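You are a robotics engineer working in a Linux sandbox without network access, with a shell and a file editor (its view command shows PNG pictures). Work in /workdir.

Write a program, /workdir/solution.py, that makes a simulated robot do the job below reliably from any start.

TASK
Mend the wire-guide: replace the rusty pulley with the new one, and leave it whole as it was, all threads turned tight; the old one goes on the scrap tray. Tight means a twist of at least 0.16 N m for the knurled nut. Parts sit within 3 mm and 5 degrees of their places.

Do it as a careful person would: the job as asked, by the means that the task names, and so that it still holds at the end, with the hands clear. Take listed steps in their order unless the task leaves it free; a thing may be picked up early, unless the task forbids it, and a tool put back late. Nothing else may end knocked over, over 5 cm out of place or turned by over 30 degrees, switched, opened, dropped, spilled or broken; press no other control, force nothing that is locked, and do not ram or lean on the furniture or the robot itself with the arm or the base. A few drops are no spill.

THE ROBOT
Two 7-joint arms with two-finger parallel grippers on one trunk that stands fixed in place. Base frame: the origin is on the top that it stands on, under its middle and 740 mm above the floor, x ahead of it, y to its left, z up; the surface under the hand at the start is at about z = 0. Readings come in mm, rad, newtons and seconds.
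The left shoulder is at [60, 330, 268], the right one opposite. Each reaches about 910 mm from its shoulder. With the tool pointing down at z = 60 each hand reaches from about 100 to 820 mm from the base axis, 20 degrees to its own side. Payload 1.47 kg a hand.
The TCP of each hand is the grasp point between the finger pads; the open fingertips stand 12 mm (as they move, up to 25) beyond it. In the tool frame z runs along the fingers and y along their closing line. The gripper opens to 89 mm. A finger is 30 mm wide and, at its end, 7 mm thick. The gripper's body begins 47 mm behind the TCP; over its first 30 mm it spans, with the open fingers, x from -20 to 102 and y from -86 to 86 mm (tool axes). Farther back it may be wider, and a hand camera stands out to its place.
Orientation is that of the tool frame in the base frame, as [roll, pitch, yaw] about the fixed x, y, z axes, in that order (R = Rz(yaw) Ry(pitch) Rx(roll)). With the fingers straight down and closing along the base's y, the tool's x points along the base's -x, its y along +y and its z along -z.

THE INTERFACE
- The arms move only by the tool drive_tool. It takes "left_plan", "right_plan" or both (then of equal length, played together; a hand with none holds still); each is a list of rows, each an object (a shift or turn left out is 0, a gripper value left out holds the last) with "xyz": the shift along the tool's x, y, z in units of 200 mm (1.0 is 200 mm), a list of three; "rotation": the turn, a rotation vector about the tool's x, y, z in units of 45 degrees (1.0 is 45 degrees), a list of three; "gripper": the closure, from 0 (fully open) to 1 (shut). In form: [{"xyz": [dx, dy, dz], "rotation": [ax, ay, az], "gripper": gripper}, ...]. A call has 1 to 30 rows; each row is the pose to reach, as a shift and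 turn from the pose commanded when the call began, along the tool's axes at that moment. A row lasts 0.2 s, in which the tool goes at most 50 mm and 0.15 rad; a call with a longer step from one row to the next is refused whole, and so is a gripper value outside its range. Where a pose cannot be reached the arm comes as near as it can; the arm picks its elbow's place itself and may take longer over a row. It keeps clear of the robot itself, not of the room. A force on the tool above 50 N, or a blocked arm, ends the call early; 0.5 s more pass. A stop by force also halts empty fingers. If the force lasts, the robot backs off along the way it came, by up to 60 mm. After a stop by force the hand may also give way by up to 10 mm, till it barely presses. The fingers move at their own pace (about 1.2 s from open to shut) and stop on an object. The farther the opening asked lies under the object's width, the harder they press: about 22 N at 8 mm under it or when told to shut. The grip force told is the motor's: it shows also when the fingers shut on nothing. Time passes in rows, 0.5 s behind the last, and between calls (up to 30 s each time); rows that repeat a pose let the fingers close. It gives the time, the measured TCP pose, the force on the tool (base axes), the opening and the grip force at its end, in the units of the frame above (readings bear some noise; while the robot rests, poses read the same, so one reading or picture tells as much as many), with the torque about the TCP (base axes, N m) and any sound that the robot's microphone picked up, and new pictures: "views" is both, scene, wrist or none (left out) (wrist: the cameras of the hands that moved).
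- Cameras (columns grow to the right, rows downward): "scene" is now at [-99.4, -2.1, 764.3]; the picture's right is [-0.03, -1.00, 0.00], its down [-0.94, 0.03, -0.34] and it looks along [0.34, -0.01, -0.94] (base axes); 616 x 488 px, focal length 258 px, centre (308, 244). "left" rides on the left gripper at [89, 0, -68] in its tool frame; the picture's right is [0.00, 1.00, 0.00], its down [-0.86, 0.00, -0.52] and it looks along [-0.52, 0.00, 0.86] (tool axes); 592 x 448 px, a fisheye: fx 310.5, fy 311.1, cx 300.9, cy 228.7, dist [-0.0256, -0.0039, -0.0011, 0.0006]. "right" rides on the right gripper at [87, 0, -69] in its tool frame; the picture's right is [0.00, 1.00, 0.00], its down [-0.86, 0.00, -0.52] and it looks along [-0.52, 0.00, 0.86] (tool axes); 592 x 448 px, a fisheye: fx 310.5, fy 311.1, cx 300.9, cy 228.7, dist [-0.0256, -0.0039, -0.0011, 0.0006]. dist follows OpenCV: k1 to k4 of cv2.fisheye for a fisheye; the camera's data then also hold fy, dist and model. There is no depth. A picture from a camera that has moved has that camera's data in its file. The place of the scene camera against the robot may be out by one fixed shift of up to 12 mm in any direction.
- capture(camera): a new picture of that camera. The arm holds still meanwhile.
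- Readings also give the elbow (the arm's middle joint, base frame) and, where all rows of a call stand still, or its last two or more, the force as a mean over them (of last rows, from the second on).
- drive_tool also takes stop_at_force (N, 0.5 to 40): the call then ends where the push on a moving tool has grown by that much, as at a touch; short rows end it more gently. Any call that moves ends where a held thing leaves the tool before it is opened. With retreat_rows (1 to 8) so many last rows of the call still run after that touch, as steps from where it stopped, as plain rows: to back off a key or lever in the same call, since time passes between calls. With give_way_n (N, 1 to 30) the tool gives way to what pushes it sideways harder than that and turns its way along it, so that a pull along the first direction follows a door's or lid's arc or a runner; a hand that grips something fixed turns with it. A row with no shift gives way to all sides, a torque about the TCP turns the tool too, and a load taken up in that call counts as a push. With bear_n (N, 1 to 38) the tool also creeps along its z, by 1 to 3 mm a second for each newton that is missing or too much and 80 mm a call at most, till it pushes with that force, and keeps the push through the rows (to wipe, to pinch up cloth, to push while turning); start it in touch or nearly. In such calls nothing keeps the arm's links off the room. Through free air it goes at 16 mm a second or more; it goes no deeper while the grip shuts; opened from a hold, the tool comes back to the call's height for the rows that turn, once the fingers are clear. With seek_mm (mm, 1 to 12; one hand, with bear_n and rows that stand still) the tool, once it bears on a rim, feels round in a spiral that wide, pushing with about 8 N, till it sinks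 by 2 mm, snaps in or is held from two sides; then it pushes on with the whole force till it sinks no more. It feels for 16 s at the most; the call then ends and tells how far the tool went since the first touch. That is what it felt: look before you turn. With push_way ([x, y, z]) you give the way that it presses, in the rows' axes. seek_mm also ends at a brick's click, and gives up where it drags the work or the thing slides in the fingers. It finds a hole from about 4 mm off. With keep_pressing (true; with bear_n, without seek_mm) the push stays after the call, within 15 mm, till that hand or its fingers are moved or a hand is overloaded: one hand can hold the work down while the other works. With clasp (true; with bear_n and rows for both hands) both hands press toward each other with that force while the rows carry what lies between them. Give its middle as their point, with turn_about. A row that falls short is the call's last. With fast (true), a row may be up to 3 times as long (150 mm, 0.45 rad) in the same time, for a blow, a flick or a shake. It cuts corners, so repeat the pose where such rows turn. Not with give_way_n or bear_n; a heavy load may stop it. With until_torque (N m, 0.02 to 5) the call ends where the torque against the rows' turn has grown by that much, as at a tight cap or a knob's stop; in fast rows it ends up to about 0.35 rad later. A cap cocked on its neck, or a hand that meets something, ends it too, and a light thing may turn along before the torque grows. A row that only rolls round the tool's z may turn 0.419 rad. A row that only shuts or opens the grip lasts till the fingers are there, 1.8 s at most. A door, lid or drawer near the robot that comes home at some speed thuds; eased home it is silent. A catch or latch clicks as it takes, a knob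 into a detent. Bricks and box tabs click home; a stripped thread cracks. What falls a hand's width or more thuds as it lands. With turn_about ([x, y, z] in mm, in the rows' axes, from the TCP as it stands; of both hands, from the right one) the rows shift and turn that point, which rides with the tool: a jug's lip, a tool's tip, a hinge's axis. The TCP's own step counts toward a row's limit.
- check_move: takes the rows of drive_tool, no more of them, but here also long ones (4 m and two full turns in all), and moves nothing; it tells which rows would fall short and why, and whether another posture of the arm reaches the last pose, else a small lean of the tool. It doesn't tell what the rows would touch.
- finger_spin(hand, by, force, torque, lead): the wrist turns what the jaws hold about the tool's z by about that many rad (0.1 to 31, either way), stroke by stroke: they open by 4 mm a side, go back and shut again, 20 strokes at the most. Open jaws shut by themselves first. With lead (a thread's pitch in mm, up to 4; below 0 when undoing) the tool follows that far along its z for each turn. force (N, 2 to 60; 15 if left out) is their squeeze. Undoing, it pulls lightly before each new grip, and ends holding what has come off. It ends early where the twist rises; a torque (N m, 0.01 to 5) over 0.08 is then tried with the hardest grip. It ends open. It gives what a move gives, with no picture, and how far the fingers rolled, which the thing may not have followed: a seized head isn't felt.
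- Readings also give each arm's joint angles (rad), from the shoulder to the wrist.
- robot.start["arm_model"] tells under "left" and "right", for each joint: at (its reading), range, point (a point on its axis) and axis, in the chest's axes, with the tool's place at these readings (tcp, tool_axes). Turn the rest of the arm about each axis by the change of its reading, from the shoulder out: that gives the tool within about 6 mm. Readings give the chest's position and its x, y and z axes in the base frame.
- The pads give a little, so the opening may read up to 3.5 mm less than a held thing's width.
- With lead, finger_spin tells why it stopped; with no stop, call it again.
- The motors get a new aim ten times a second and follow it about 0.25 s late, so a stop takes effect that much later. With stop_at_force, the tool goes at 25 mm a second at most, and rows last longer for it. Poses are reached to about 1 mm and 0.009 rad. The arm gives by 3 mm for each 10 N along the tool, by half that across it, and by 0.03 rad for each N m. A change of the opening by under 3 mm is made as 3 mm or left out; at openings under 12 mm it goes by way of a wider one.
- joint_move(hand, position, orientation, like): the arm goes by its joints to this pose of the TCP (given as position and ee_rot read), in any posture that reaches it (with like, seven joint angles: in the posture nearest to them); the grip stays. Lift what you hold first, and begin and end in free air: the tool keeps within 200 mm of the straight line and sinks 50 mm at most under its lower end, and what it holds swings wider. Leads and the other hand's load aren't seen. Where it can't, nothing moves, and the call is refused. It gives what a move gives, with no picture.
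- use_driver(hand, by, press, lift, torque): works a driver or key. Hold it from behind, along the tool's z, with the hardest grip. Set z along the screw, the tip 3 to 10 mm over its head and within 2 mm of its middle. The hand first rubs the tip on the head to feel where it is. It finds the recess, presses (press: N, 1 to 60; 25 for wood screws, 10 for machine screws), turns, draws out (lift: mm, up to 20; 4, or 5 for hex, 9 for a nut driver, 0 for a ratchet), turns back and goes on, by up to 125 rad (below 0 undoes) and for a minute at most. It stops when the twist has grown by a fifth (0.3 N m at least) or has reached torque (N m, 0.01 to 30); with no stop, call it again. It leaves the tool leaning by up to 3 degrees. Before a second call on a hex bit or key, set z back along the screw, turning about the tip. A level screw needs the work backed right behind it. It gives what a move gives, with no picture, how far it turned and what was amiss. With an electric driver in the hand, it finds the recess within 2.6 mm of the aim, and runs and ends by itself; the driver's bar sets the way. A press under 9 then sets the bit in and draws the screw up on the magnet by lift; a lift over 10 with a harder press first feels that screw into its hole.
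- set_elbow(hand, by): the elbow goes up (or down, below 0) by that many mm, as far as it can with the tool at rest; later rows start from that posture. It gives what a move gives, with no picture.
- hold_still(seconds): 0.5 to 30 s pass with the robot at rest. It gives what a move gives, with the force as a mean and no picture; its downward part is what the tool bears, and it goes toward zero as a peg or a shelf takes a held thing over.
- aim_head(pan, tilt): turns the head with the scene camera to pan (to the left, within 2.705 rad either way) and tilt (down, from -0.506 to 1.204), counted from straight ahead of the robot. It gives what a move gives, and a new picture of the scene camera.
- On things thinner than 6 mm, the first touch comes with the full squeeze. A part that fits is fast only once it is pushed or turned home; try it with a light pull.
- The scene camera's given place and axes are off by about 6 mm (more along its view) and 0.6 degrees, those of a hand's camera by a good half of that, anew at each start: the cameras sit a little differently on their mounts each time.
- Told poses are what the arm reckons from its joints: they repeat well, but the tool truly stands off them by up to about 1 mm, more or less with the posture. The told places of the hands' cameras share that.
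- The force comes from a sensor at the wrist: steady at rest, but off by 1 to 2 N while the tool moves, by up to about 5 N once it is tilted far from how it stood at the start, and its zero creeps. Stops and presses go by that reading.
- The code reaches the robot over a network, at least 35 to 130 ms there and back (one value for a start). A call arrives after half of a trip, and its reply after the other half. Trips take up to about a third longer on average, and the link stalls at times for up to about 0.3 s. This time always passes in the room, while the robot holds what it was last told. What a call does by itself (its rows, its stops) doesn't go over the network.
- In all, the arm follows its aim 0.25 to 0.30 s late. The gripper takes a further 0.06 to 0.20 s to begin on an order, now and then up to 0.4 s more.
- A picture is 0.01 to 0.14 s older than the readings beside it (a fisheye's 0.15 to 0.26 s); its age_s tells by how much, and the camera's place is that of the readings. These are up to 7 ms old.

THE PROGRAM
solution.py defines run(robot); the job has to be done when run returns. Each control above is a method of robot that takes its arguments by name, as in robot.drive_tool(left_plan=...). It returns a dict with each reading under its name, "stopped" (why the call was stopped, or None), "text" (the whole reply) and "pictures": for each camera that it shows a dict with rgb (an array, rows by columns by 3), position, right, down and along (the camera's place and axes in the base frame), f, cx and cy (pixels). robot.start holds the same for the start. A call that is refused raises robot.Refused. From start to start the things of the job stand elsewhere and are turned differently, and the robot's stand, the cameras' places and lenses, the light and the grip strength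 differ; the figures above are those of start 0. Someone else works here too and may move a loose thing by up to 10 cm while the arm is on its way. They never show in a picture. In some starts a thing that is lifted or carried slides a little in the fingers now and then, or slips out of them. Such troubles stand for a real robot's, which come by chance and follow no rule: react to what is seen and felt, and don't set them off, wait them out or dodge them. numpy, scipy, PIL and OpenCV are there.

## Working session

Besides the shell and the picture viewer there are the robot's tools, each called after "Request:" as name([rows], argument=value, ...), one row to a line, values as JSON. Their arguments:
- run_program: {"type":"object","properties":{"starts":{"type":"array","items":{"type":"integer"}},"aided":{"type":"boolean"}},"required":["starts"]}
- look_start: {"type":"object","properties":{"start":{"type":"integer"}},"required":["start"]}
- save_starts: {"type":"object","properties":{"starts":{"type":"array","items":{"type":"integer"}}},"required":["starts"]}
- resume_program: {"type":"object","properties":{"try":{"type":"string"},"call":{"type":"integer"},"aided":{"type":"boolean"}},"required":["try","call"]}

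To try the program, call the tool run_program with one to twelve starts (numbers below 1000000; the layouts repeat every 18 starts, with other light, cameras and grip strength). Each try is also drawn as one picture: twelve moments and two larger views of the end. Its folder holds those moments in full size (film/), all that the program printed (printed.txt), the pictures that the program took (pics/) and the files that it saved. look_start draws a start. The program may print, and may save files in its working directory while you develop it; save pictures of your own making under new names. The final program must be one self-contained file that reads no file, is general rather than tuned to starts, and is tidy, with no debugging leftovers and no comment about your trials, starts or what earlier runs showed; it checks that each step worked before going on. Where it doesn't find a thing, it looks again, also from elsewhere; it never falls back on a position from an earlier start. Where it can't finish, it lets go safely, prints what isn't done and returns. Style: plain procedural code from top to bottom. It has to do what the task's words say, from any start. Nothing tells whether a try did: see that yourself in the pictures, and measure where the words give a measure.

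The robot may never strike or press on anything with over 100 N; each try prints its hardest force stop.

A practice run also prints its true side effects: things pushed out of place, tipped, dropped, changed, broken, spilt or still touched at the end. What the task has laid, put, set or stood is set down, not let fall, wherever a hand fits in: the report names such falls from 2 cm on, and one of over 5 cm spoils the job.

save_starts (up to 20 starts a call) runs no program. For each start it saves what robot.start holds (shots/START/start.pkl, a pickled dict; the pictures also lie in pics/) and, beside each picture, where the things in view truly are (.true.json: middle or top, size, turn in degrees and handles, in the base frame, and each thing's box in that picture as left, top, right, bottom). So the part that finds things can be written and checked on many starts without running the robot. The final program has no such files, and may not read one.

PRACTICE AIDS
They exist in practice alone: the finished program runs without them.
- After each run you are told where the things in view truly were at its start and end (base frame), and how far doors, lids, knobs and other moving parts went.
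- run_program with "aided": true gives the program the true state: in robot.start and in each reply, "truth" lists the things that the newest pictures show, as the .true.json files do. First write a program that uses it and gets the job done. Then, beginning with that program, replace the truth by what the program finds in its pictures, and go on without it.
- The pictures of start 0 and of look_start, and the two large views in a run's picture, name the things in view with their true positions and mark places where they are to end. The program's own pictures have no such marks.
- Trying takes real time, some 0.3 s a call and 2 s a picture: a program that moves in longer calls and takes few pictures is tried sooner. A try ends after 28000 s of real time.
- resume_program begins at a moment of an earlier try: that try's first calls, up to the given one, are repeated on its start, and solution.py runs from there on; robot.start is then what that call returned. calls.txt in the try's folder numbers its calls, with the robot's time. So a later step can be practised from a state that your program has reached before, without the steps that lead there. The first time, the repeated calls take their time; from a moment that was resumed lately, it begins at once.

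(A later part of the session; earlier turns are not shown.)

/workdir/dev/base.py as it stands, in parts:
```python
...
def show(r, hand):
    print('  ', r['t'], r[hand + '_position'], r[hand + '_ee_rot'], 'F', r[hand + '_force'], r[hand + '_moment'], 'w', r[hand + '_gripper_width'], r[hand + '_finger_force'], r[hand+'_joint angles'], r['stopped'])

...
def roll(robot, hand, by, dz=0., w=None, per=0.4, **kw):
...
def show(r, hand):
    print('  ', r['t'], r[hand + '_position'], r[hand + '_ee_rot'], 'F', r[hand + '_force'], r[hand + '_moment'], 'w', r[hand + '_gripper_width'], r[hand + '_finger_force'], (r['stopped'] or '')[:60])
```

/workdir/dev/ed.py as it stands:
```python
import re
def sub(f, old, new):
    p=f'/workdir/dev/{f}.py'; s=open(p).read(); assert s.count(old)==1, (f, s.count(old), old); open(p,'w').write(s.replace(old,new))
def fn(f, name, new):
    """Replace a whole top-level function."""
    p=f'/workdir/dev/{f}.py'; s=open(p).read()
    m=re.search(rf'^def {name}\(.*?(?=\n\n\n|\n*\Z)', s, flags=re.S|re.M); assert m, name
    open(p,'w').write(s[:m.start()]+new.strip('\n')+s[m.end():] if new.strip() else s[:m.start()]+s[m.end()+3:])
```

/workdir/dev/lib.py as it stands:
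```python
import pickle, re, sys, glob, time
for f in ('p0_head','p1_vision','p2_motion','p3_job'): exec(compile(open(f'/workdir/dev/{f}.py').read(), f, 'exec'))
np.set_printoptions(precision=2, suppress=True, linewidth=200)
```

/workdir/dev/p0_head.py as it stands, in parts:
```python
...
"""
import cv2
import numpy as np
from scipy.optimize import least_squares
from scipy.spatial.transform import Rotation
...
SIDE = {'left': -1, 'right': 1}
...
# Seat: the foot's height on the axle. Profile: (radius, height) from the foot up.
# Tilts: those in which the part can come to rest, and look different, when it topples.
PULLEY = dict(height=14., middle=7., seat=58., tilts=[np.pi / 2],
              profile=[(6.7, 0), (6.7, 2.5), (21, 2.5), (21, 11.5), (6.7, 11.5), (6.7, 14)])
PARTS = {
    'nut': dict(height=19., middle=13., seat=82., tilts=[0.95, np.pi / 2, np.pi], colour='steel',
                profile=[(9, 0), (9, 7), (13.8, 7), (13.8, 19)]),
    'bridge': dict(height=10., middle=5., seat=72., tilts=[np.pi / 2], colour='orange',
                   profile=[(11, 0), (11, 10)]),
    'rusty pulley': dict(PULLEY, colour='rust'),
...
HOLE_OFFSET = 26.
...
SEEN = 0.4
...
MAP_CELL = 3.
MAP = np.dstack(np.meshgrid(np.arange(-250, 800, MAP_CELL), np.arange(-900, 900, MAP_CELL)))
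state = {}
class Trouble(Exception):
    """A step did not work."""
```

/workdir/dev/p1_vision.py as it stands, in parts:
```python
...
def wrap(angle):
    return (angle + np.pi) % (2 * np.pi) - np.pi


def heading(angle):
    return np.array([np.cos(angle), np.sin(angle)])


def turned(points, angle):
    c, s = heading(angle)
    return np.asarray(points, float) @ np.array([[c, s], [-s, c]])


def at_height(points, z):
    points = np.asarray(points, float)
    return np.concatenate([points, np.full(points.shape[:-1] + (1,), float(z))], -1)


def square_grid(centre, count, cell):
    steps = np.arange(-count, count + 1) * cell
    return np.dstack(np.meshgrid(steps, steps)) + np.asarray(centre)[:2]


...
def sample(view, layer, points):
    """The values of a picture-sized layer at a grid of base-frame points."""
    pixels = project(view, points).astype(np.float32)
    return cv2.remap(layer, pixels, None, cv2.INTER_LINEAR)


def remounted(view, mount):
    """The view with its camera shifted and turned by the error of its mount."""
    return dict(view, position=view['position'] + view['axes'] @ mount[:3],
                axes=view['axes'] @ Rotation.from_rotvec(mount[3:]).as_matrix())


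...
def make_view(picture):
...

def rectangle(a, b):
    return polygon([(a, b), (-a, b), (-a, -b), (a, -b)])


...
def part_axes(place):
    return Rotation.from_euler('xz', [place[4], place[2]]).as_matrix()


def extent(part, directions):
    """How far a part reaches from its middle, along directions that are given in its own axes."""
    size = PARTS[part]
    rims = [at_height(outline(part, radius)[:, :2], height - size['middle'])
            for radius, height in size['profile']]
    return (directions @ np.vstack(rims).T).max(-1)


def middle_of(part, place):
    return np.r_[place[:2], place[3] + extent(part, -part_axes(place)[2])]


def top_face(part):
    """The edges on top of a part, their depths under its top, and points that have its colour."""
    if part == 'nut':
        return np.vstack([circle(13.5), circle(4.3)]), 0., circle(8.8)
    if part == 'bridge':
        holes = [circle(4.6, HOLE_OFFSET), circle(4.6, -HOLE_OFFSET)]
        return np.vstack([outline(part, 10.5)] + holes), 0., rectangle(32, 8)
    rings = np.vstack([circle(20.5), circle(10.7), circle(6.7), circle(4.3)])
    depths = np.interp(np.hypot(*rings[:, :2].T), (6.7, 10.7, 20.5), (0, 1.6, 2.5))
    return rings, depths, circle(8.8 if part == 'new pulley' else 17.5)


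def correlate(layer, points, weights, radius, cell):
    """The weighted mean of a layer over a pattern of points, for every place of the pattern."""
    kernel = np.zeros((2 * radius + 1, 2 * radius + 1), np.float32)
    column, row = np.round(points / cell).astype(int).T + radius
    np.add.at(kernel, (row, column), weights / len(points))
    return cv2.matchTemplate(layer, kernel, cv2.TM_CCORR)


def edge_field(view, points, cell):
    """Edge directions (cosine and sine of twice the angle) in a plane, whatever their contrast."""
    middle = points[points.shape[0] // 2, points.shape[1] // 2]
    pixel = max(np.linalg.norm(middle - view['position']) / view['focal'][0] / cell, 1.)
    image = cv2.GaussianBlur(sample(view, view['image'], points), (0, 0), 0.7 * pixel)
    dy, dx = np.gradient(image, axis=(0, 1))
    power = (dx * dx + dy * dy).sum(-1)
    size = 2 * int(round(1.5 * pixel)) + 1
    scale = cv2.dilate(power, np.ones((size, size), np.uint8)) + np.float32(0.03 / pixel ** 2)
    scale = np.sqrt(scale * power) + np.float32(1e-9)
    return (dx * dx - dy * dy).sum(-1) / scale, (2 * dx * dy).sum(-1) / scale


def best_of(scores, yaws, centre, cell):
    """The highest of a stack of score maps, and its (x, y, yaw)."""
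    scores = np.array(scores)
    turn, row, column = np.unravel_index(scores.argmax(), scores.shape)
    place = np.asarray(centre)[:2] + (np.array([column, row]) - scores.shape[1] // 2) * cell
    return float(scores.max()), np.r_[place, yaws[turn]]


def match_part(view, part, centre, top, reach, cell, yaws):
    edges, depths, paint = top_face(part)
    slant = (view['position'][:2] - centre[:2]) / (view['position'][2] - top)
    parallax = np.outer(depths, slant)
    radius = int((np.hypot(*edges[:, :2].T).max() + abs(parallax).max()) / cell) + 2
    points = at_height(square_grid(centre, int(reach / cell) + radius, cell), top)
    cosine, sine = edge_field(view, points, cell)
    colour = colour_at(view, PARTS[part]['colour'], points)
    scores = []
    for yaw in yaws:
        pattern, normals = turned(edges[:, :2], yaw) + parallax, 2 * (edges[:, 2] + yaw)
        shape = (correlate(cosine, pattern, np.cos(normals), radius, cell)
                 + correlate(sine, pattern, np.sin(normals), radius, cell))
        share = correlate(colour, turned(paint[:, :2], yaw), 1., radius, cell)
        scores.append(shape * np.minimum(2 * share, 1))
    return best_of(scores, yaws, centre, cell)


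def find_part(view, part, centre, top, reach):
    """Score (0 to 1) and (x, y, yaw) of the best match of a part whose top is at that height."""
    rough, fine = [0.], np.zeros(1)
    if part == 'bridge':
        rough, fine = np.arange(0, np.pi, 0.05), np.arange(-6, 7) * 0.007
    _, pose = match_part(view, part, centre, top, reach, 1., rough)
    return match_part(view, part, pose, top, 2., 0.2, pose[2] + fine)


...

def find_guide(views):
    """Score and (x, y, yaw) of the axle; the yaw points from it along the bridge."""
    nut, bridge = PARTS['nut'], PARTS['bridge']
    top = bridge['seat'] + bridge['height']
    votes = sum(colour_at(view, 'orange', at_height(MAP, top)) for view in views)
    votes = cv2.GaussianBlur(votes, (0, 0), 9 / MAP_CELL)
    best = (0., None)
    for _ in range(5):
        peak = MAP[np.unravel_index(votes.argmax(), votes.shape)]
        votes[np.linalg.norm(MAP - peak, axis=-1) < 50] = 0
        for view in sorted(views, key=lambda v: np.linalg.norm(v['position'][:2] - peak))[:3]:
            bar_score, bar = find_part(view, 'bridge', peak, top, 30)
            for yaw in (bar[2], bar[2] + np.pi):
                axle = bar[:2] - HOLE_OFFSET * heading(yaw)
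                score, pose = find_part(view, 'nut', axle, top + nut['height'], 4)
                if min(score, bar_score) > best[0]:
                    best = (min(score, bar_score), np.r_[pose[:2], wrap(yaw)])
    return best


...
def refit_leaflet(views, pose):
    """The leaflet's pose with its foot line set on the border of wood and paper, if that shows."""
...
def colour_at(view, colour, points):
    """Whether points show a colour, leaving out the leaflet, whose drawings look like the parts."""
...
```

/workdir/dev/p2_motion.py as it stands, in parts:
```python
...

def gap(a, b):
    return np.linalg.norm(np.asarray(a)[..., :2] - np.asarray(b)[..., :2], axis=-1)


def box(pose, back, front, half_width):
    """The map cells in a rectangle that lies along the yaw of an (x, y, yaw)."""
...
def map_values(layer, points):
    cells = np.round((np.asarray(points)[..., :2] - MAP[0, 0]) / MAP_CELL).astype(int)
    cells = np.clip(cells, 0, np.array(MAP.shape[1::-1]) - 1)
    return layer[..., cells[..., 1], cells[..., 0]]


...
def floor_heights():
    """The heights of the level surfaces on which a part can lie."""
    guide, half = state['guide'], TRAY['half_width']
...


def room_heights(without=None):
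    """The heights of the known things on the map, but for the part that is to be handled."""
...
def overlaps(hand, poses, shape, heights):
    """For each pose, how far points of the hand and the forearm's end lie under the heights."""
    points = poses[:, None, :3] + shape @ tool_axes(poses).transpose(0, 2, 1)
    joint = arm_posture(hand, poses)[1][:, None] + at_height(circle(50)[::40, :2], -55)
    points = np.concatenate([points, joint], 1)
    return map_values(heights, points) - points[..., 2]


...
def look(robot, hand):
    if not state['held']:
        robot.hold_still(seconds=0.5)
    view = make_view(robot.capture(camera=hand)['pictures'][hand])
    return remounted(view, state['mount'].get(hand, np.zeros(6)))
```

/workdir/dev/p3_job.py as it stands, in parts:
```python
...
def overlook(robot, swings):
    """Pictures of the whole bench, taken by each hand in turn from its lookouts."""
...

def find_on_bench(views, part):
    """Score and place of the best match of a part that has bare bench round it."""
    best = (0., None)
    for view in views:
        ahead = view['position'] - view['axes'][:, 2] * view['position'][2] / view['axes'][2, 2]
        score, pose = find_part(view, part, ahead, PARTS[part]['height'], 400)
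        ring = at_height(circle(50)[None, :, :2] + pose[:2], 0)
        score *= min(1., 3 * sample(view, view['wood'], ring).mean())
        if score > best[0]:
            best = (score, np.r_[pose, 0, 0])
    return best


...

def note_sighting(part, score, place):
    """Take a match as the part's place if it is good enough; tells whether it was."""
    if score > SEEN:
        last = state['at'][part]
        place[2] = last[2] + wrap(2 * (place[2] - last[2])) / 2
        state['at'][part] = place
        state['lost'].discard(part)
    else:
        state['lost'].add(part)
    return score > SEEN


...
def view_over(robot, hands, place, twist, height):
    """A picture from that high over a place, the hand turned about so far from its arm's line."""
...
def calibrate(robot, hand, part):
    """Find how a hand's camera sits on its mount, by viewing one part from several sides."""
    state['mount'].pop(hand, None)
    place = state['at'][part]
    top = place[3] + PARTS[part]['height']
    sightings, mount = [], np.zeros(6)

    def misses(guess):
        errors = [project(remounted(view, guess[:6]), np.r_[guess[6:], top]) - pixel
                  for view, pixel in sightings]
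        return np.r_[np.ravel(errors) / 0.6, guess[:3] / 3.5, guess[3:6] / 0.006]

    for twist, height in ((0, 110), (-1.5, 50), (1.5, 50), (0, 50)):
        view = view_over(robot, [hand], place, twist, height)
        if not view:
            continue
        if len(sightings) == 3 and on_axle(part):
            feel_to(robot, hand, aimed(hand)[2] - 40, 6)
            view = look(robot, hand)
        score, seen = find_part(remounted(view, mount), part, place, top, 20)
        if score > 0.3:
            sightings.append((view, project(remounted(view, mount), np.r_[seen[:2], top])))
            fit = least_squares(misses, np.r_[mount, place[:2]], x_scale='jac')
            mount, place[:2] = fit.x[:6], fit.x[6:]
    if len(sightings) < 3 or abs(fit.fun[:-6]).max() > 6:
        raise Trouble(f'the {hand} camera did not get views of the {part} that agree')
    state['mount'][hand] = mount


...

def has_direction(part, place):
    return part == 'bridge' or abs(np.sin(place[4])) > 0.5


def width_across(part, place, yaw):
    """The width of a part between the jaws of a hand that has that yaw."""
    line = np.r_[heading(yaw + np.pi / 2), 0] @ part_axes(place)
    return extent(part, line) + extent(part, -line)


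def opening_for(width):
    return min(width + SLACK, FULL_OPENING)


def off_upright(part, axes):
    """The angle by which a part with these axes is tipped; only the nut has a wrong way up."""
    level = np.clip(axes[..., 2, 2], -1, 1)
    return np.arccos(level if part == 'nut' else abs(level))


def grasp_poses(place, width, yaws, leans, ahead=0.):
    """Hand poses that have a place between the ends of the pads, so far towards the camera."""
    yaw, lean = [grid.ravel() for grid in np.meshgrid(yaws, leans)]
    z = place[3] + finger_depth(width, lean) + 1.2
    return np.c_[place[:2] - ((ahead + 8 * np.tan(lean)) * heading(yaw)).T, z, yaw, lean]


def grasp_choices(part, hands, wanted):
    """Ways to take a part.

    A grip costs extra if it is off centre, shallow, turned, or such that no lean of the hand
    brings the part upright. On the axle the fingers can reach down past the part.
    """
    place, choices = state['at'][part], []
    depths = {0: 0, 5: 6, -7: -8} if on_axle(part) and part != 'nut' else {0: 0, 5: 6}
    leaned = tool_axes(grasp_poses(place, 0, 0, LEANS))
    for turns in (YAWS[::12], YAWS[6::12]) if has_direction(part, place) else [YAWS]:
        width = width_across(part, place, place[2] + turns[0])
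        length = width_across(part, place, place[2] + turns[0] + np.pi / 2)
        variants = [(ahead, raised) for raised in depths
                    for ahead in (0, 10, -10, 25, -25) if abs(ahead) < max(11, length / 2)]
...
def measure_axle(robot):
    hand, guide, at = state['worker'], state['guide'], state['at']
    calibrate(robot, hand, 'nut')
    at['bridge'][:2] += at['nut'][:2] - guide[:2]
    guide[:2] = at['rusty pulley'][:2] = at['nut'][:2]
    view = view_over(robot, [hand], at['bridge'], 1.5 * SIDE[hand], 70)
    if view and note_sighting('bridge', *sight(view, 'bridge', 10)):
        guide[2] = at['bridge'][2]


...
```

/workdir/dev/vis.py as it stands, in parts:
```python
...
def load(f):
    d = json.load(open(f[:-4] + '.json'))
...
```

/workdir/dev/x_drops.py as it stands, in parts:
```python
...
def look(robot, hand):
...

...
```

```bash
cd /workdir && time python3 /tmp/v2.py 15 25 59 1 3 20 27 55 5 4 | cut -c1-130 | sed 's/single.*joint//'
```

```text
15 bridge [102.0, 130.0, 12.0] 165
   0  [0.61 0.48 0.6  0.38 0.45 0.35] 1.02 share [1. 1. 1. 1. 1. 1.]
   0.4  [0.42 0.37 0.64 0.38 0.3  0.48] 4.14 share [1.  1.  1.  0.9 1.  0.9]
   1.08  [0.27 0.49 0.31 0.16 0.4  0.41] 1.08 share [1.  0.7 1.  0.9 0.7 0.7]
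   1.57  [0.26 0.42 0.42 0.15 0.33 0.3 ] 4.20 share [1.  0.7 0.9 0.7 1.  1. ]
25 bridge [279.0, 15.0, 11.0] 90
   0  [0.18 0.2  0.2  0.2  0.14 0.2 ] 5.28 share [0.5 0.2 0.5 0.6 0.6 0.6]
   0.4  [0.27 0.23 0.19 0.31 0.26 0.22] 5.28 share [0.4 0.1 0.4 1.  0.7 0.7]
   1.08  [0.26 0.35 0.2  0.44 0.39 0.28] 5.28 share [0.5 0.7 0.4 0.9 1.  1. ]
   1.57  [0.54 0.68 0.37 0.52 0.46 0.39] 5.28 share [1.  1.  0.9 1.  1.  1. ]
59 bridge [293.0, 50.0, 11.0] 90
   0  [0.22 0.21 0.3  0.25 0.24 0.25] 1.38 share [0.5 0.2 0.6 0.5 0.4 0.5]
   0.4  [0.26 0.25 0.39 0.35 0.22 0.31] 1.38 share [0.5 0.3 0.7 0.7 0.2 0.7]
   1.08  [0.35 0.29 0.52 0.48 0.18 0.49] 1.38 share [1.  0.7 0.9 1.  0.4 1. ]
   1.57  [0.46 0.55 0.57 0.54 0.37 0.56] 4.56 share [1.  1.  1.  1.  0.9 1. ]
1 bridge [331.0, 92.0, 5.0] 0
   0  [0.84 0.79 0.86 0.76 0.76 0.81] 6.00 share [1. 1. 1. 1. 1. 1.]
   0.4  [0.66 0.65 0.61 0.37 0.37 0.42] 6.00 share [0.9 1.  0.9 1.  1.  0.9]
   1.08  [0.32 0.43 0.31 0.47 0.48 0.3 ] 6.00 share [1.  0.7 1.  1.  1.  0.9]
   1.57  [0.56 0.36 0.4  0.34 0.34 0.36] 6.00 share [0.9 1.  0.9 1.  1.  0.6]
3 bridge [64.0, 8.0, 5.0] 180
   0  [0.8  0.77 0.74] 1.86 share [1.  1.  0.9]
   0.4  [0.73 0.61 0.67] 1.86 share [0.9 0.9 0.8]
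   1.08  [0.5  0.37 0.36] 1.86 share [0.7 1.  0.9]
   1.57  [0.37 0.35 0.39] 1.86 share [1. 1. 1.]
20 rusty pulley [292.0, -52.0, 17.0] 180
   0  [0.52 0.62 0.52 0.38 0.35 0.41] 0.00 share [1. 1. 1. 1. 1. 1.]
   0.34  [0.62 0.47 0.54 0.41 0.37 0.53] 3.91 share [1. 1. 1. 1. 1. 1.]
   1.08  [0.33 0.21 0.27 0.29 0.15 0.35] 3.06 share [1.  1.  0.8 0.8 0.8 1. ]
   1.57  [0.23 0.18 0.18 0.21 0.22 0.26] 3.06 share [1.  1.  0.8 0.9 0.7 0.9]
27 new pulley [235.0, 68.0, 11.0] 161
   0  [0.54 0.77 0.46 0.51 0.57 0.45] 0.00 share [1.  1.  0.9 0.9 0.9 0.8]
   0.34  [0.76 0.82 0.67 0.79 0.77 0.69] 1.70 share [1. 1. 1. 1. 1. 1.]
   1.08  [0.41 0.3  0.41 0.19 0.23 0.33] 3.91 share [1.  0.6 0.8 0.5 0.3 0.7]
   1.57  [0.28 0.21 0.4  0.19 0.23 0.31] 4.08 share [0.8 0.6 1.  0.4 0.5 0.9]
55 rusty pulley [346.0, 19.0, 12.0] 160
   0  [0.37 0.44 0.18 0.4  0.46 0.4 ] 0.00 share [0.7 0.6 0.5 0.7 0.9 0.7]
   0.34  [0.62 0.58 0.39 0.6  0.64 0.59] 0.85 share [1.  0.7 0.8 1.  0.9 1. ]
   1.08  [0.19 0.21 0.23 0.22 0.32 0.2 ] 1.02 share [1.  0.7 0.5 0.9 1.  1. ]
   1.57  [0.31 0.17 0.15 0.24 0.17 0.23] 0.85 share [0.9 0.7 0.4 0.7 0.6 0.7]
5 new pulley [149.0, 42.0, 53.0] 0
   0  [0.86 0.76 0.89 0.79 0.76 0.84] 0.00 share [1. 1. 1. 1. 1. 1.]
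   0.34  [0.64 0.45 0.66 0.43 0.41 0.5 ] 3.74 share [1.  0.9 1.  1.  0.9 0.8]
   1.08  [0.39 0.18 0.46 0.26 0.13 0.33] 3.57 share [0.9 0.3 1.  0.6 0.2 0.8]
   1.57  [0.18 0.23 0.25 0.15 0.18 0.25] 4.08 share [0.6 0.7 0.6 0.3 0.7 0.8]
4 rusty pulley [229.0, 241.0, 7.0] 0
   0  [0.71 0.66 0.69 0.75 0.68 0.76] 0.00 share [1. 1. 1. 1. 1. 1.]
   0.34  [0.58 0.5  0.52 0.41 0.38 0.41] 0.17 share [1. 1. 1. 1. 1. 1.]
   1.08  [0.35 0.28 0.33 0.17 0.19 0.17] 5.95 share [0.8 0.7 1.  0.7 0.7 0.6]
   1.57  [0.17 0.32 0.14 0.2  0.15 0.25] 0.34 share [0.8 0.9 0.7 0.7 0.6 0.7]
real	1m24.638s
user	1m24.356s
sys	0m0.202s
```

```bash
cd /workdir && cat > /tmp/e1.py <<'E'
import sys; sys.path.insert(0,'dev')
from ed import *
sub('p0_head','import cv2\nimport numpy as np\n','from functools import cache\n\nimport cv2\nimport numpy as np\nfrom scipy.ndimage import maximum_filter\n')
sub('p0_head',"""PULLEY = dict(height=14., middle=7., seat=58., tilts=[np.pi / 2],""","""PULLEY = dict(height=14., middle=7., seat=58., tilts=[0.34, 1.08, np.pi / 2],""")
sub('p0_head',"tilts=[0.95, np.pi / 2, np.pi]","tilts=[0.89, np.pi / 2, np.pi]")
sub('p0_head',"[(9, 0), (9, 7),","[(8, 0), (8, 7),")
sub('p0_head',"seat=72., tilts=[np.pi / 2]","seat=72., tilts=[1.08, np.pi / 2]")
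sub('p0_head',"# Tilts: those in which the part can come to rest, and look different, when it topples.","# Tilts: those in which the part can come to rest when it topples, or leans on something.")
fn('p1_vision','circle','''
def circle(radius, z=0., x=0.):
    """Rows of (point, direction) round a level circle."""
    angles = np.linspace(0, 2 * np.pi, int(40 + 8 * radius), endpoint=False)
    return np.c_[at_height(radius * heading(angles).T + (x, 0), z),
                 at_height(heading(angles + np.pi / 2).T, 0)]
''')
fn('p1_vision','polygon','''
def polygon(corners, z):
    """Rows of (point, direction) round a level polygon."""
    corners, rows = at_height(corners, z), []
    for start, end in zip(corners, np.roll(corners, -1, 0)):
        length = np.linalg.norm(end - start)
        points = np.linspace(start, end, int(1.5 * length), endpoint=False)
        rows.append(np.c_[points, np.tile((end - start) / length, (len(points), 1))])
    return np.vstack(rows)
''')
fn('p1_vision','rectangle','''
def rectangle(a, b, z=0.):
    return polygon([(a, b), (-a, b), (-a, -b), (a, -b)], z)
''')
fn('p1_vision','outline','''
def outline(part, radius, z):
    """The rim of a part where its profile has that radius, which is half the bridge's width."""
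    if part != 'bridge':
        return circle(radius, z)
    half = np.array([(22, 0), (27, 5), (27, -5), (22, 0)]) + radius * np.c_[[1] * 4, [-1, -1, 1, 1]]
    return polygon(np.vstack([half, -half]), z)


@cache
def rims(part):
    """Points on all the rims of a part, counted from its middle."""
    size = PARTS[part]
    return np.vstack([outline(part, radius, z - size['middle'])[:, :3]
                      for radius, z in size['profile']])
''')
fn('p1_vision','extent','''
def extent(part, directions):
    """How far a part reaches from its middle, along directions that are given in its own axes."""
    return (directions @ rims(part).T).max(-1)
''')
fn('p1_vision','top_face','''
def has_direction(part, place):
    return part == 'bridge' or 0 < place[4] < np.pi


def yaws_near(part, place, within, fineness=1):
    """The yaws that have to be tried to cover so many rad on either side of a place's."""
    step = (0.06 if part == 'bridge' else 0.2) / fineness
    count = np.ceil(within / step) * has_direction(part, place)
    return place[2] + np.arange(-count, count + 1) * step


@cache
def looks_of(part, toppled):
    """A part's edges, and points that have its colour; of an upright part, only those on top."""
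    if part == 'nut':
        edges, paint = [circle(13.5, 6), circle(4.3, 6)], [circle(8.8, 6)]
        walls = [circle(13.5, z)[::2] for z in (-4, -2, 0, 2, 4)]
        walls += [circle(7.8, z)[::4] for z in (-11, -9.5, -8)]
    elif part == 'bridge':
        edges = [outline(part, 10.5, 5), circle(4.6, 5, HOLE_OFFSET), circle(4.6, 5, -HOLE_OFFSET)]
        paint, walls = [rectangle(32, 8, 5)], [outline(part, 10.5, z)[::5] for z in range(-4, 5, 2)]
    else:
        edges = [circle(20.5, 4.5), circle(10.7, 5.4), circle(6.7, 7), circle(4.3, 7)]
        paint, walls = [circle(8.8 if part == 'new pulley' else 17.5, 6)], [circle(20.5)[::4]]
    edges, paint, walls = np.vstack(edges), np.vstack(paint), np.vstack(walls)
    if not toppled:
        return edges, paint
    walls[:, 3:], mirror = (0, 0, 1), (1, 1, -1, 1, 1, 1)
    if part == 'nut':
        return (np.vstack([edges, circle(13.5, -6), circle(7.8, -13), circle(4.3, -13), walls]),
                np.vstack([paint, circle(13.5), circle(11, -6), circle(6, -13)])[::4])
    return (np.vstack([edges, edges * mirror, walls[abs(walls[:, 0]) > 32]]),
            np.vstack([paint, paint * mirror, walls])[::4])


def pattern_of(view, part, place, rows, level):
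    """Where those of a part's rows that it does not hide itself show in a level plane."""
    size, axes, eye = PARTS[part], part_axes(place), view['position'] - middle_of(part, place)
    x, y, z = (rows[:, None, :3] + np.outer(1.5 ** np.arange(9), eye @ axes / np.linalg.norm(eye))).T
    radii, heights = np.transpose(size['profile'])
    out = np.maximum(abs(x) - 27, abs(y)) if part == 'bridge' else np.hypot(x, y)
    rows = rows[(out + 0.6 > np.interp(z + size['middle'], heights, radii, 0, 0)).all(0)]
    rays = np.array([rows[:, :3], rows[:, :3] + rows[:, 3:]]) @ axes.T - eye
    starts, ends = eye[:2] + rays[..., :2] * (level - view['position'][2]) / rays[..., 2:]
    return starts, ends - starts
''')
fn('p1_vision','correlate','''
def correlate(layer, points, weights, radius, cell):
    """The weighted mean of a layer over a pattern of points, for every place of the pattern."""
    kernel = np.zeros((2 * radius + 1, 2 * radius + 1) + layer.shape[2:], np.float32)
    column, row = np.clip(np.round(points / cell), -radius, radius).astype(int).T + radius
    np.add.at(kernel, (row, column), weights / max(len(points), 1))
    return cv2.matchTemplate(layer, kernel, cv2.TM_CCORR)
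''')
sub('p1_vision',"    return (dx * dx - dy * dy).sum(-1) / scale, (2 * dx * dy).sum(-1) / scale","    return np.dstack([(dy * dy - dx * dx).sum(-1) / scale, (-2 * dx * dy).sum(-1) / scale])")
fn('p1_vision','match_part','''
def edge_scores(field, points, steps, radius, cell):
    """How well edges match, both those along their main direction and those across it."""
    steps = steps @ (1, 1j)
    doubled = steps ** 2 / (abs(steps) + 1e-9)
    weights, main = np.c_[doubled.real, doubled.imag], (doubled * doubled.sum().conj()).real > 0
    along, across = [correlate(field, points[group], weights[group] / abs(steps[group]).mean(),
                               radius, cell).clip(1e-6) for group in (main, ~main)]
    return 2 * along * across / (along + across)


def match_part(view, part, place, reach, cell, yaws):
    """For each yaw, a map of scores (0 to 1) round a place, for its foot and tilt."""
    edges, paint = looks_of(part, place[4] > 0)
    level = middle_of(part, place)[2] + 5
    slant = gap(view['position'], place) / max(view['position'][2] - level, 50)
    radius = int((abs(edges).max() + 2 + min(slant, 2) * (20 if place[4] else 2)) / cell)
    points = at_height(square_grid(place, int(reach / cell) + radius, cell), level)
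    field, colour = edge_field(view, points, cell), colour_at(view, PARTS[part]['colour'], points)
    scores = []
    for yaw in yaws:
        trial = np.r_[place[:2], yaw, place[3:]]
        shape = edge_scores(field, *pattern_of(view, part, trial, edges, level), radius, cell)
        share = correlate(colour, pattern_of(view, part, trial, paint, level)[0], 1., radius, cell)
        scores.append(shape * np.minimum((3 if place[4] else 2) * share, 1))
    # The sides of a toppled part mirror the bench, so that fewer of its edges show.
    return np.array(scores) * (1 + 0.35 * min(place[4], 1))
''')
fn('p1_vision','find_part','''
def find_part(view, part, place, reach, turn=0.4):
    """Score and place of the best match within that reach and that turn of a place."""
    for cell, fineness in ((1., 1), (0.2, 8)):
        yaws = yaws_near(part, place, turn, fineness)
        score, pose = best_of(match_part(view, part, place, reach, cell, yaws), yaws, place, cell)
        place, reach, turn = np.r_[pose, place[3:]], 2., 0.7 * np.ptp(yaws[:2])
    return score, place
''')
fn('p1_vision','find_guide','''
def find_guide(views):
    """Score and (x, y, yaw) of the axle; the yaw points from it along the bridge."""
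    nut, bridge = PARTS['nut']['seat'], PARTS['bridge']['seat']
    votes = sum(colour_at(view, 'orange', at_height(MAP, nut)) for view in views)
    votes = cv2.GaussianBlur(votes, (0, 0), 9 / MAP_CELL)
    best = (0., None)
    for _ in range(5):
        peak = MAP[np.unravel_index(votes.argmax(), votes.shape)]
        votes[gap(MAP, peak) < 50] = 0
        for view in sorted(views, key=lambda view: gap(view['position'], peak))[:3]:
            bar_score, bar = find_part(view, 'bridge', np.r_[peak, 0, bridge, 0], 30, np.pi / 2)
            for yaw in (bar[2], bar[2] + np.pi):
                axle = np.r_[bar[:2] - HOLE_OFFSET * heading(yaw), wrap(yaw), nut, 0]
                score, axle = find_part(view, 'nut', axle, 4)
                if min(score, bar_score) > best[0]:
                    best = (min(score, bar_score), axle[:3])
    return best
''')
fn('p2_motion','gap','')
sub('p1_vision','def turned(points','''def gap(a, b):
    return np.linalg.norm(np.asarray(a)[..., :2] - np.asarray(b)[..., :2], axis=-1)


def turned(points''')
sub('p2_motion',"at_height(circle(50)[::40, :2], -55)","circle(50, -55)[::40, :3]")
fn('p3_job','has_direction','')
fn('p3_job','find_on_bench','''
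def spot_in_view(view):
    """The spot of the bench in the middle of a picture."""
    return (view['position'] - view['axes'][:, 2] * view['position'][2] / view['axes'][2, 2])[:2]


def find_on_bench(views, part):
    """Score and place of the best match of an upright part that has bare bench round it."""
    best = (0., None)
    for view in views:
        score, place = find_part(view, part, np.r_[spot_in_view(view), 0, 0, 0], 400)
        ring = at_height(circle(50)[None, :, :2] + place[:2], 0)
        score *= min(1., 3 * sample(view, view['wood'], ring).mean())
        if score > best[0]:
            best = (score, place)
    return best
''')
fn('p3_job','sight','''
def resting_heights(part):
    """The map of the heights at which a part can lie; below 0 where something else is."""
    floors = floor_heights()
    floors[np.maximum(room_heights(part), state['robot']) > floors + 12] = -1
    return np.where(gap(MAP, state['guide']) < HOLE_OFFSET + 4, PARTS[part]['seat'], floors)


def sight(views, part, spot, reach, cell, floors, rises):
    """Score and place of the best match near a spot, upright and raised so far, or toppled.

    Of several views, the best two count, and they have to agree on the place.
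    """
    cells = square_grid(spot, int(reach / cell), cell)
    floors, size, best = map_values(floors, cells), PARTS[part], (0., None)
    for floor in np.unique(floors[floors >= 0]):
        colour = sum(colour_at(view, size['colour'], at_height(cells, floor + 13)) for view in views)
        if colour[floors == floor].sum() * cell ** 2 < 30:
            continue
        rests = [(floor + rise, 0) for rise in rises] + [(floor, tilt) for tilt in size['tilts']]
        for rest in rests:
            place = np.r_[spot[:2], 0, rest]
            yaws = yaws_near(part, place, np.pi if place[4] else np.pi / 2)
            maps = [maximum_filter(match_part(view, part, place, reach, cell, yaws),
                                   (1, *[2 * int(view['doubt'] / cell) + 1] * 2)) for view in views]
            scores = np.sort(maps, 0)[-2:].mean(0) * (floors == floor)
            score, pose = best_of(scores, yaws, spot, cell)
            if score > best[0]:
                best = (score, np.r_[pose, rest])
    return best


def likely_places(views, part, reach):
    """The places at which the views show something like the part, the likeliest first."""
    floors, scores, places = resting_heights(part), [], []
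    for view in views:
        tile = view['position'][2] / 3.5
        for spot in square_grid(spot_in_view(view), int(reach / tile), tile).reshape(-1, 2):
            score, place = sight([view], part, spot, tile / 2 + 2, 1., floors, [0])
            if score > 0.3:
                scores.append(score)
                places.append(place)
    votes = [np.power(scores, 3)[gap(places, place) < 12].sum() for place in places]
    ranked = [places[number] for number in np.argsort(votes)[::-1]]
    return [place for number, place in enumerate(ranked)
            if all(gap(better, place) > 15 for better in ranked[:number])]
''')
fn('p3_job','note_sighting','''
def note_sighting(part, score, place, least=SEEN):
    """Take a match as the part's place if it is good enough; tells whether it was."""
    if score > least:
        last = state['at'][part]
        if place[4] == 0:
            place[2] = last[2] + wrap(2 * (place[2] - last[2])) / 2
        state['at'][part] = place
        state['lost'].discard(part)
    else:
        state['lost'].add(part)
    return score > least
''')
fn('p3_job','locate','''
def locate(robot, hand, part, least=SEEN):
    """Update a part's place from where the hand is; tells whether the part was seen there."""
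    return note_sighting(part, *find_part(look(robot, hand), part, state['at'][part], 20), least)
''')
fn('p3_job','search','''
def views_round(robot, place, height):
    """Pictures from that high over a place, from up to three sides."""
    views = [view_over(robot, SIDE, place, twist, height) for twist in (-1.7, 0, 1.7)]
    return [view for view in views if view]


def search(robot, part):
    """Find where and how a part lies: look round its last place, then over the whole bench."""
    for wide in (False, True):
        if wide:
            views = overlook(robot, (-1.2, -0.1, 0.95))
        else:
            views = views_round(robot, np.r_[state['at'][part][:3], 0, 0], 170)
        if views and state['leaflet'] is not None:
            state['leaflet'] = refit_leaflet(views, state['leaflet'])
        for place in likely_places(views, part, 450 if wide else 300)[:3]:
            close = views_round(robot, place, 65)
            if close and note_sighting(part, *sight(close, part, place, 16, 0.6,
                                                    resting_heights(part), (0, 5, 8, 11, 14))):
                return
    raise Trouble(f'the {part} is not to be seen')
''')
sub('p2_motion',"""    return remounted(view, state['mount'].get(hand, np.zeros(6)))""","""    view['doubt'] = 1.5 if hand in state['mount'] else 5.
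    return remounted(view, state['mount'].get(hand, np.zeros(6)))""")
sub('p3_job',"find_part(remounted(view, mount), part, place, top, 20)","find_part(remounted(view, mount), part, place, 20)")
sub('p3_job',"*sight(view, 'bridge', 10)):","*find_part(view, 'bridge', at['bridge'], 10)):")
sub('p3_job',"""    top = place[3] + PARTS[part]['height']
    score, slide = max((match_part(view, part, place, top - slide, 1.2, 0.3, place[2:3])[0], slide)
                       for slide in np.arange(-2, 14))
""","""    slid = {slide: place - (0, 0, 0, slide, 0) for slide in range(-2, 14)}
    score, slide = max((match_part(view, part, slid[slide], 1.2, 0.3, place[2:3]).max(), slide)
                       for slide in slid)
""")
E
python3 /tmp/e1.py && cat > dev/t_drops.py <<'E'
exec(open('/workdir/dev/lib.py').read())
cases=pickle.load(open('/tmp/cases.pkl','rb'))
def setup(i):
    c=cases[i]; state.clear(); state.update(pickle.load(open(f"/workdir/runs/020_start{c['start']}/state.pkl",'rb'))); state.update(c['state'])
    return c,[dict(remounted(make_view(p),c['state']['mount'][h]),doubt=1.5) for k,h,p in c['views']]
for i in map(int,sys.argv[1:]):
    c,views=setup(i); part=c['part']; t=c['truth']; t0=time.time()
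    if not views: continue
    R=likely_places(views[:3],part,300); t1=time.time()
    rank=[k for k,p in enumerate(R) if t and gap(p,t['centre'])<16]
    s=f"{i} {part[:6]} {t and (list(map(round,t['centre'])),t['tilt'])} n{len(R)} rank {rank} {R[rank[0] if rank else 0].round(1) if R else ''} {t1-t0:.0f}s"
    if len(views)>3 and rank:
        sc,p=sight(views[3:],part,R[rank[0]],16,.6,resting_heights(part),(0,5,8,11,14)); s+=f' | {sc:.2f} {p} {time.time()-t1:.0f}s'
        if p is not None: s+=' '+' '.join('%.2f'%find_part(v,part,p,20)[0] for v in views[3:])
    print(re.sub(r' +',' ',s),flush=True)
E
(python3 dev/t_drops.py $(seq 0 2 61) > /tmp/o1 & python3 dev/t_drops.py $(seq 1 2 61) > /tmp/o2; wait); sort -n /tmp/o1 /tmp/o2
```

```text
Still running in the background as job /tmp/bash_jobs.1000/53ba654d56a4 (pid 5600).p1_vision:226: RuntimeWarning: Mean of empty slice.
numpy/_core/_methods.py:144: RuntimeWarning: invalid value encountered in scalar divide
  ret = ret.dtype.type(ret / rcount)
p1_vision:226: RuntimeWarning: Mean of empty slice.
numpy/_core/_methods.py:144: RuntimeWarning: invalid value encountered in scalar divide
  ret = ret.dtype.type(ret / rcount)
```

```bash
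sort -n /tmp/o1 /tmp/o2
```

```text
0 nut ([193, 134, 14], 90) n22 rank [0] [193.2 136.3 2.6 0. 1.6] 26s | 0.60 [193.17 135.07 2.6 0. 1.57] 1s 0.71 0.73 0.73
1 bridge ([331, 92, 5], 0) n10 rank [0] [327.9 92.4 -0.3 0. 0. ] 52s | 0.80 [328.47 91.85 -0.3 0. 0. ] 7s 0.78 0.78 0.81
2 bridge ([207, 162, 5], 0) n8 rank [0] [205.3 160.6 -1. 0. 0. ] 39s | 0.71 [205.95 161.21 -0.96 0. 0. ] 8s 0.76 0.76 0.77
3 bridge ([64, 8, 5], 180) n8 rank [0] [63.3 5.7 -1.3 0. 0. ] 34s
4 rusty ([229, 241, 7], 0) n10 rank [0] [226.4 239.1 0. 0. 0. ] 27s | 0.73 [226.44 239.73 0. 0. 0. ] 1s 0.78 0.69 0.79
5 new pu ([149, 42, 53], 0) n5 rank [0] [147.5 40.2 0. 46. 0. ] 12s | 0.83 [146.93 40.76 0. 46. 0. ] 3s 0.82 0.78 0.86
6 nut ([523, -152, 10], 180) n18 rank [0] [ 521.7 -153.3 0. 0. 3.1] 20s | 0.79 [ 522.29 -153.28 0. 0. 3.14] 1s 0.81 0.74 0.82
7 bridge None n9 rank [] [479.7 35.4 3.2 0. 1.6] 39s
8 rusty None n10 rank [] [313.4 28.7 -1. 0. 0.3] 24s
9 new pu None n1 rank [] [ 326.3 -165.9 0. 0. 0. ] 3s
10 nut None n23 rank [] [270.2 234. -1.2 0. 0.9] 24s
11 bridge None n6 rank [] [263.7 -35.4 0.7 0. 0. ] 40s
12 rusty None n18 rank [] [275. 44.6 -1.8 0. 1.6] 34s
13 new pu None n9 rank [] [295.3 100.4 0. 0. 0. ] 12s
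15 bridge ([102, 130, 12], 165) n10 rank [0] [ 95.9 131.7 1.1 0. 1.1] 59s | 0.46 [ 97.1 131.13 1.08 0. 1.08] 9s 0.34 0.52 0.37
16 rusty ([268, 132, 7], 180) n13 rank [0] [266.7 130.9 -2.2 0. 0.3] 34s | 0.71 [266.65 130.91 0. 0. 0. ] 2s 0.72 0.76 0.74
17 new pu ([230, 307, 7], 0) n3 rank [0] [229. 306.4 -1. 0. 0.3] 7s | 0.85 [228.37 305.77 0. 0. 0. ] 2s 0.89 0.79 0.89
18 nut ([274, -9, 12], 51) n25 rank [0] [271.6 -7.7 -2.6 0. 0.9] 27s | 0.65 [271.63 -8.32 -2.6 0. 0.89] 1s 0.68 0.64 0.56
19 bridge None n7 rank [] [272.2 -30.6 -0.7 0. 1.6] 40s
20 rusty ([292, -52, 17], 180) n13 rank [0] [294.9 -55. -1.6 0. 0.3] 31s | 0.71 [290.66 -53.16 0. 11. 0. ] 1s 0.68 0.67 0.77
21 new pu ([302, 20, 7], 0) n5 rank [0] [300. 19.6 0. 0. 0. ] 9s | 0.85 [300.63 17.76 0. 0. 0. ] 2s 0.86 0.73 0.88
22 nut ([329, 227, 14], 90) n23 rank [0] [326.3 228.6 -2.4 0. 1.6] 29s | 0.53 [325.1 227.43 -2.4 0. 1.57] 1s 0.60 0.61 0.67
23 bridge ([266, 103, 5], 180) n10 rank [0] [262.4 110.3 -1.6 0. 1.1] 69s | 0.83 [265.43 103.12 1.56 0. 0. ] 10s 0.79 0.73 0.84
24 bridge ([328, 79, 5], 180) n6 rank [0] [325.7 78.2 1.6 0. 0. ] 56s | 0.83 [326.9 77.62 1.56 0. 0. ] 10s 0.81 0.81 0.83
25 bridge ([279, 15, 11], 90) n14 rank [0, 1] [279. 12.4 2.2 0. 1.6] 71s | 0.68 [277.79 13.59 -1.02 0. 1.57] 10s 0.72 0.63 0.57
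26 rusty ([261, 10, 7], 180) n14 rank [0] [259.3 9.4 0. 0. 0. ] 46s | 0.72 [259.26 8.77 0. 0. 0. ] 2s 0.73 0.71 0.77
27 new pu ([235, 68, 11], 161) n4 rank [0] [233.9 67.7 1.6 0. 0.3] 10s | 0.87 [233.85 67.06 1.6 0. 0.34] 2s 0.90 0.86 0.76
28 nut ([85, -254, 14], 90) n22 rank [4] [ 80.9 -252.3 2.6 0. 0.9] 30s
29 bridge ([353, 13, 5], 0) n11 rank [0] [351.7 10.6 -1.3 0. 0. ] 68s | 0.81 [352.3 11.78 -1.32 0. 0. ] 10s 0.79 0.69 0.79
30 bridge ([356, -64, 5], 180) n9 rank [0] [354.9 -65.9 0.2 0. 0. ] 68s | 0.79 [355.48 -64.67 0.18 0. 0. ] 10s 0.76 0.71 0.80
32 rusty None n13 rank [] [251.1 44. -1.6 0. 0.3] 49s
34 nut ([308, -126, 10], 180) n23 rank [0] [ 306.2 -125.3 0. 0. 3.1] 31s | 0.77 [ 306.75 -127.66 0. 0. 3.14] 1s 0.77 0.67 0.84
```

```bash
cd /workdir && kill -- -$(cat /tmp/bash_jobs.1000/53ba654d56a4/pid); sleep 1; python3 -m cProfile -s tottime dev/t_drops.py 23 22 2>&1 | head -22 | cut -c1-150
```

```text
23 bridge ([266, 103, 5], 180) n10 rank [0] [262.4 110.3 -1.6 0. 1.1] 75s | 0.83 [265.43 103.12 1.56 0. 0. ] 11s 0.79 0.73 0.84
22 nut ([329, 227, 14], 90) n23 rank [0] [326.3 228.6 -2.4 0. 1.6] 35s | 0.53 [325.1 227.43 -2.4 0. 1.57] 1s 0.60 0.61 0.67
         7305817 function calls (7288996 primitive calls) in 124.069 seconds

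   Ordered by: internal time

   ncalls  tottime  percall  cumtime  percall filename:lineno(function)
    63402   99.494    0.002   99.494    0.002 {matchTemplate}
    42268    4.816    0.000    9.601    0.000 p1_vision:180(pattern_of)
     1208    2.127    0.002    2.127    0.002 {built-in method scipy.ndimage._nd_image.min_or_max_filter1d}
   155210    1.693    0.000    1.693    0.000 {method 'reduce' of 'numpy.ufunc' objects}
    63402    1.616    0.000    1.616    0.000 {method 'at' of 'numpy.ufunc' objects}
    21134    1.437    0.000   86.975    0.004 p1_vision:221(edge_scores)
    85176    1.277    0.000    1.632    0.000 p1_vision:132(part_axes)
     1634    1.066    0.001    1.193    0.001 p1_vision:30(project)
    88455    1.048    0.000    1.407    0.000 _index_tricks_impl.py:344(__getitem__)
    63402    0.664    0.000  102.593    0.002 p1_vision:192(correlate)
    42272    0.642    0.000    0.642    0.000 {built-in method numpy._core._multiarray_umath.interp}
   105966    0.519    0.000    0.521    0.000 _methods.py:98(_clip)
      616    0.511    0.001  119.689    0.194 p1_vision:231(match_part)
     1018    0.401    0.000    1.971    0.002 p1_vision:338(colour_at)
   383048    0.310    0.000    0.310    0.000 {built-in method numpy.array}
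```

```bash
cd /workdir && python3 - <<'E'
import cv2,numpy as np,time
for n,k in ((170,100),(110,64),(120,50),(190,140)):
    a=np.random.rand(n,n,2).astype('f4');b=np.random.rand(k+1,k+1,2).astype('f4');a1=a[...,0].copy();b1=b[...,0].copy()
    def T(f):
        t=time.time()
        for _ in range(50): f()
        return round((time.time()-t)*20,3)
    W=np.lib.stride_tricks.sliding_window_view(a.transpose(2,0,1).copy(),(n-k,n-k),axis=(1,2)); r=np.random.randint(0,k,200); c=np.random.randint(0,k,200); w=np.random.rand(2,200).astype('f4')
    print(n,k,T(lambda:cv2.matchTemplate(a,b,cv2.TM_CCORR)),T(lambda:cv2.matchTemplate(a1,b1,cv2.TM_CCORR)),T(lambda:np.tensordot(w,W[:,r,c],2)))
E
```

```text
170 100 2.069 0.877 1.449
110 64 1.108 0.556 0.285
120 50 1.154 0.058 1.307
190 140 1.955 1.012 0.318
```

```bash
cd /workdir && python3 - <<'E'
import cv2,numpy as np,time
from scipy import fft
for n,k in ((170,100),(110,64),(120,50),(190,140),(420,400),(850,50)):
    a1=np.random.rand(n,n).astype('f4');b1=np.random.rand(k+1,k+1).astype('f4')
    def T(f):
        t=time.time()
        for _ in range(50): f()
        return round((time.time()-t)*20,3)
    N=cv2.getOptimalDFTSize(n); A=np.zeros((N,N),'f4')
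    print(n,k,T(lambda:cv2.matchTemplate(a1,b1,cv2.TM_CCORR)),T(lambda:cv2.matchTemplate(np.pad(a1,(0,max(2*k+3-n,0))),b1,cv2.TM_CCORR)),T(lambda:cv2.filter2D(a1,-1,b1)),T(lambda:cv2.idft(cv2.mulSpectrums(cv2.dft(A),cv2.dft(A),0,conjB=True))))
E
```

```text
170 100 0.999 0.317 1.886 0.245
110 64 0.573 0.296 0.945 0.086
120 50 0.058 0.075 0.943 0.088
190 140 1.034 0.956 2.348 0.197
420 400 3.241 6.216 11.202 1.034
850 50 3.876 3.75 22.613 4.945
```

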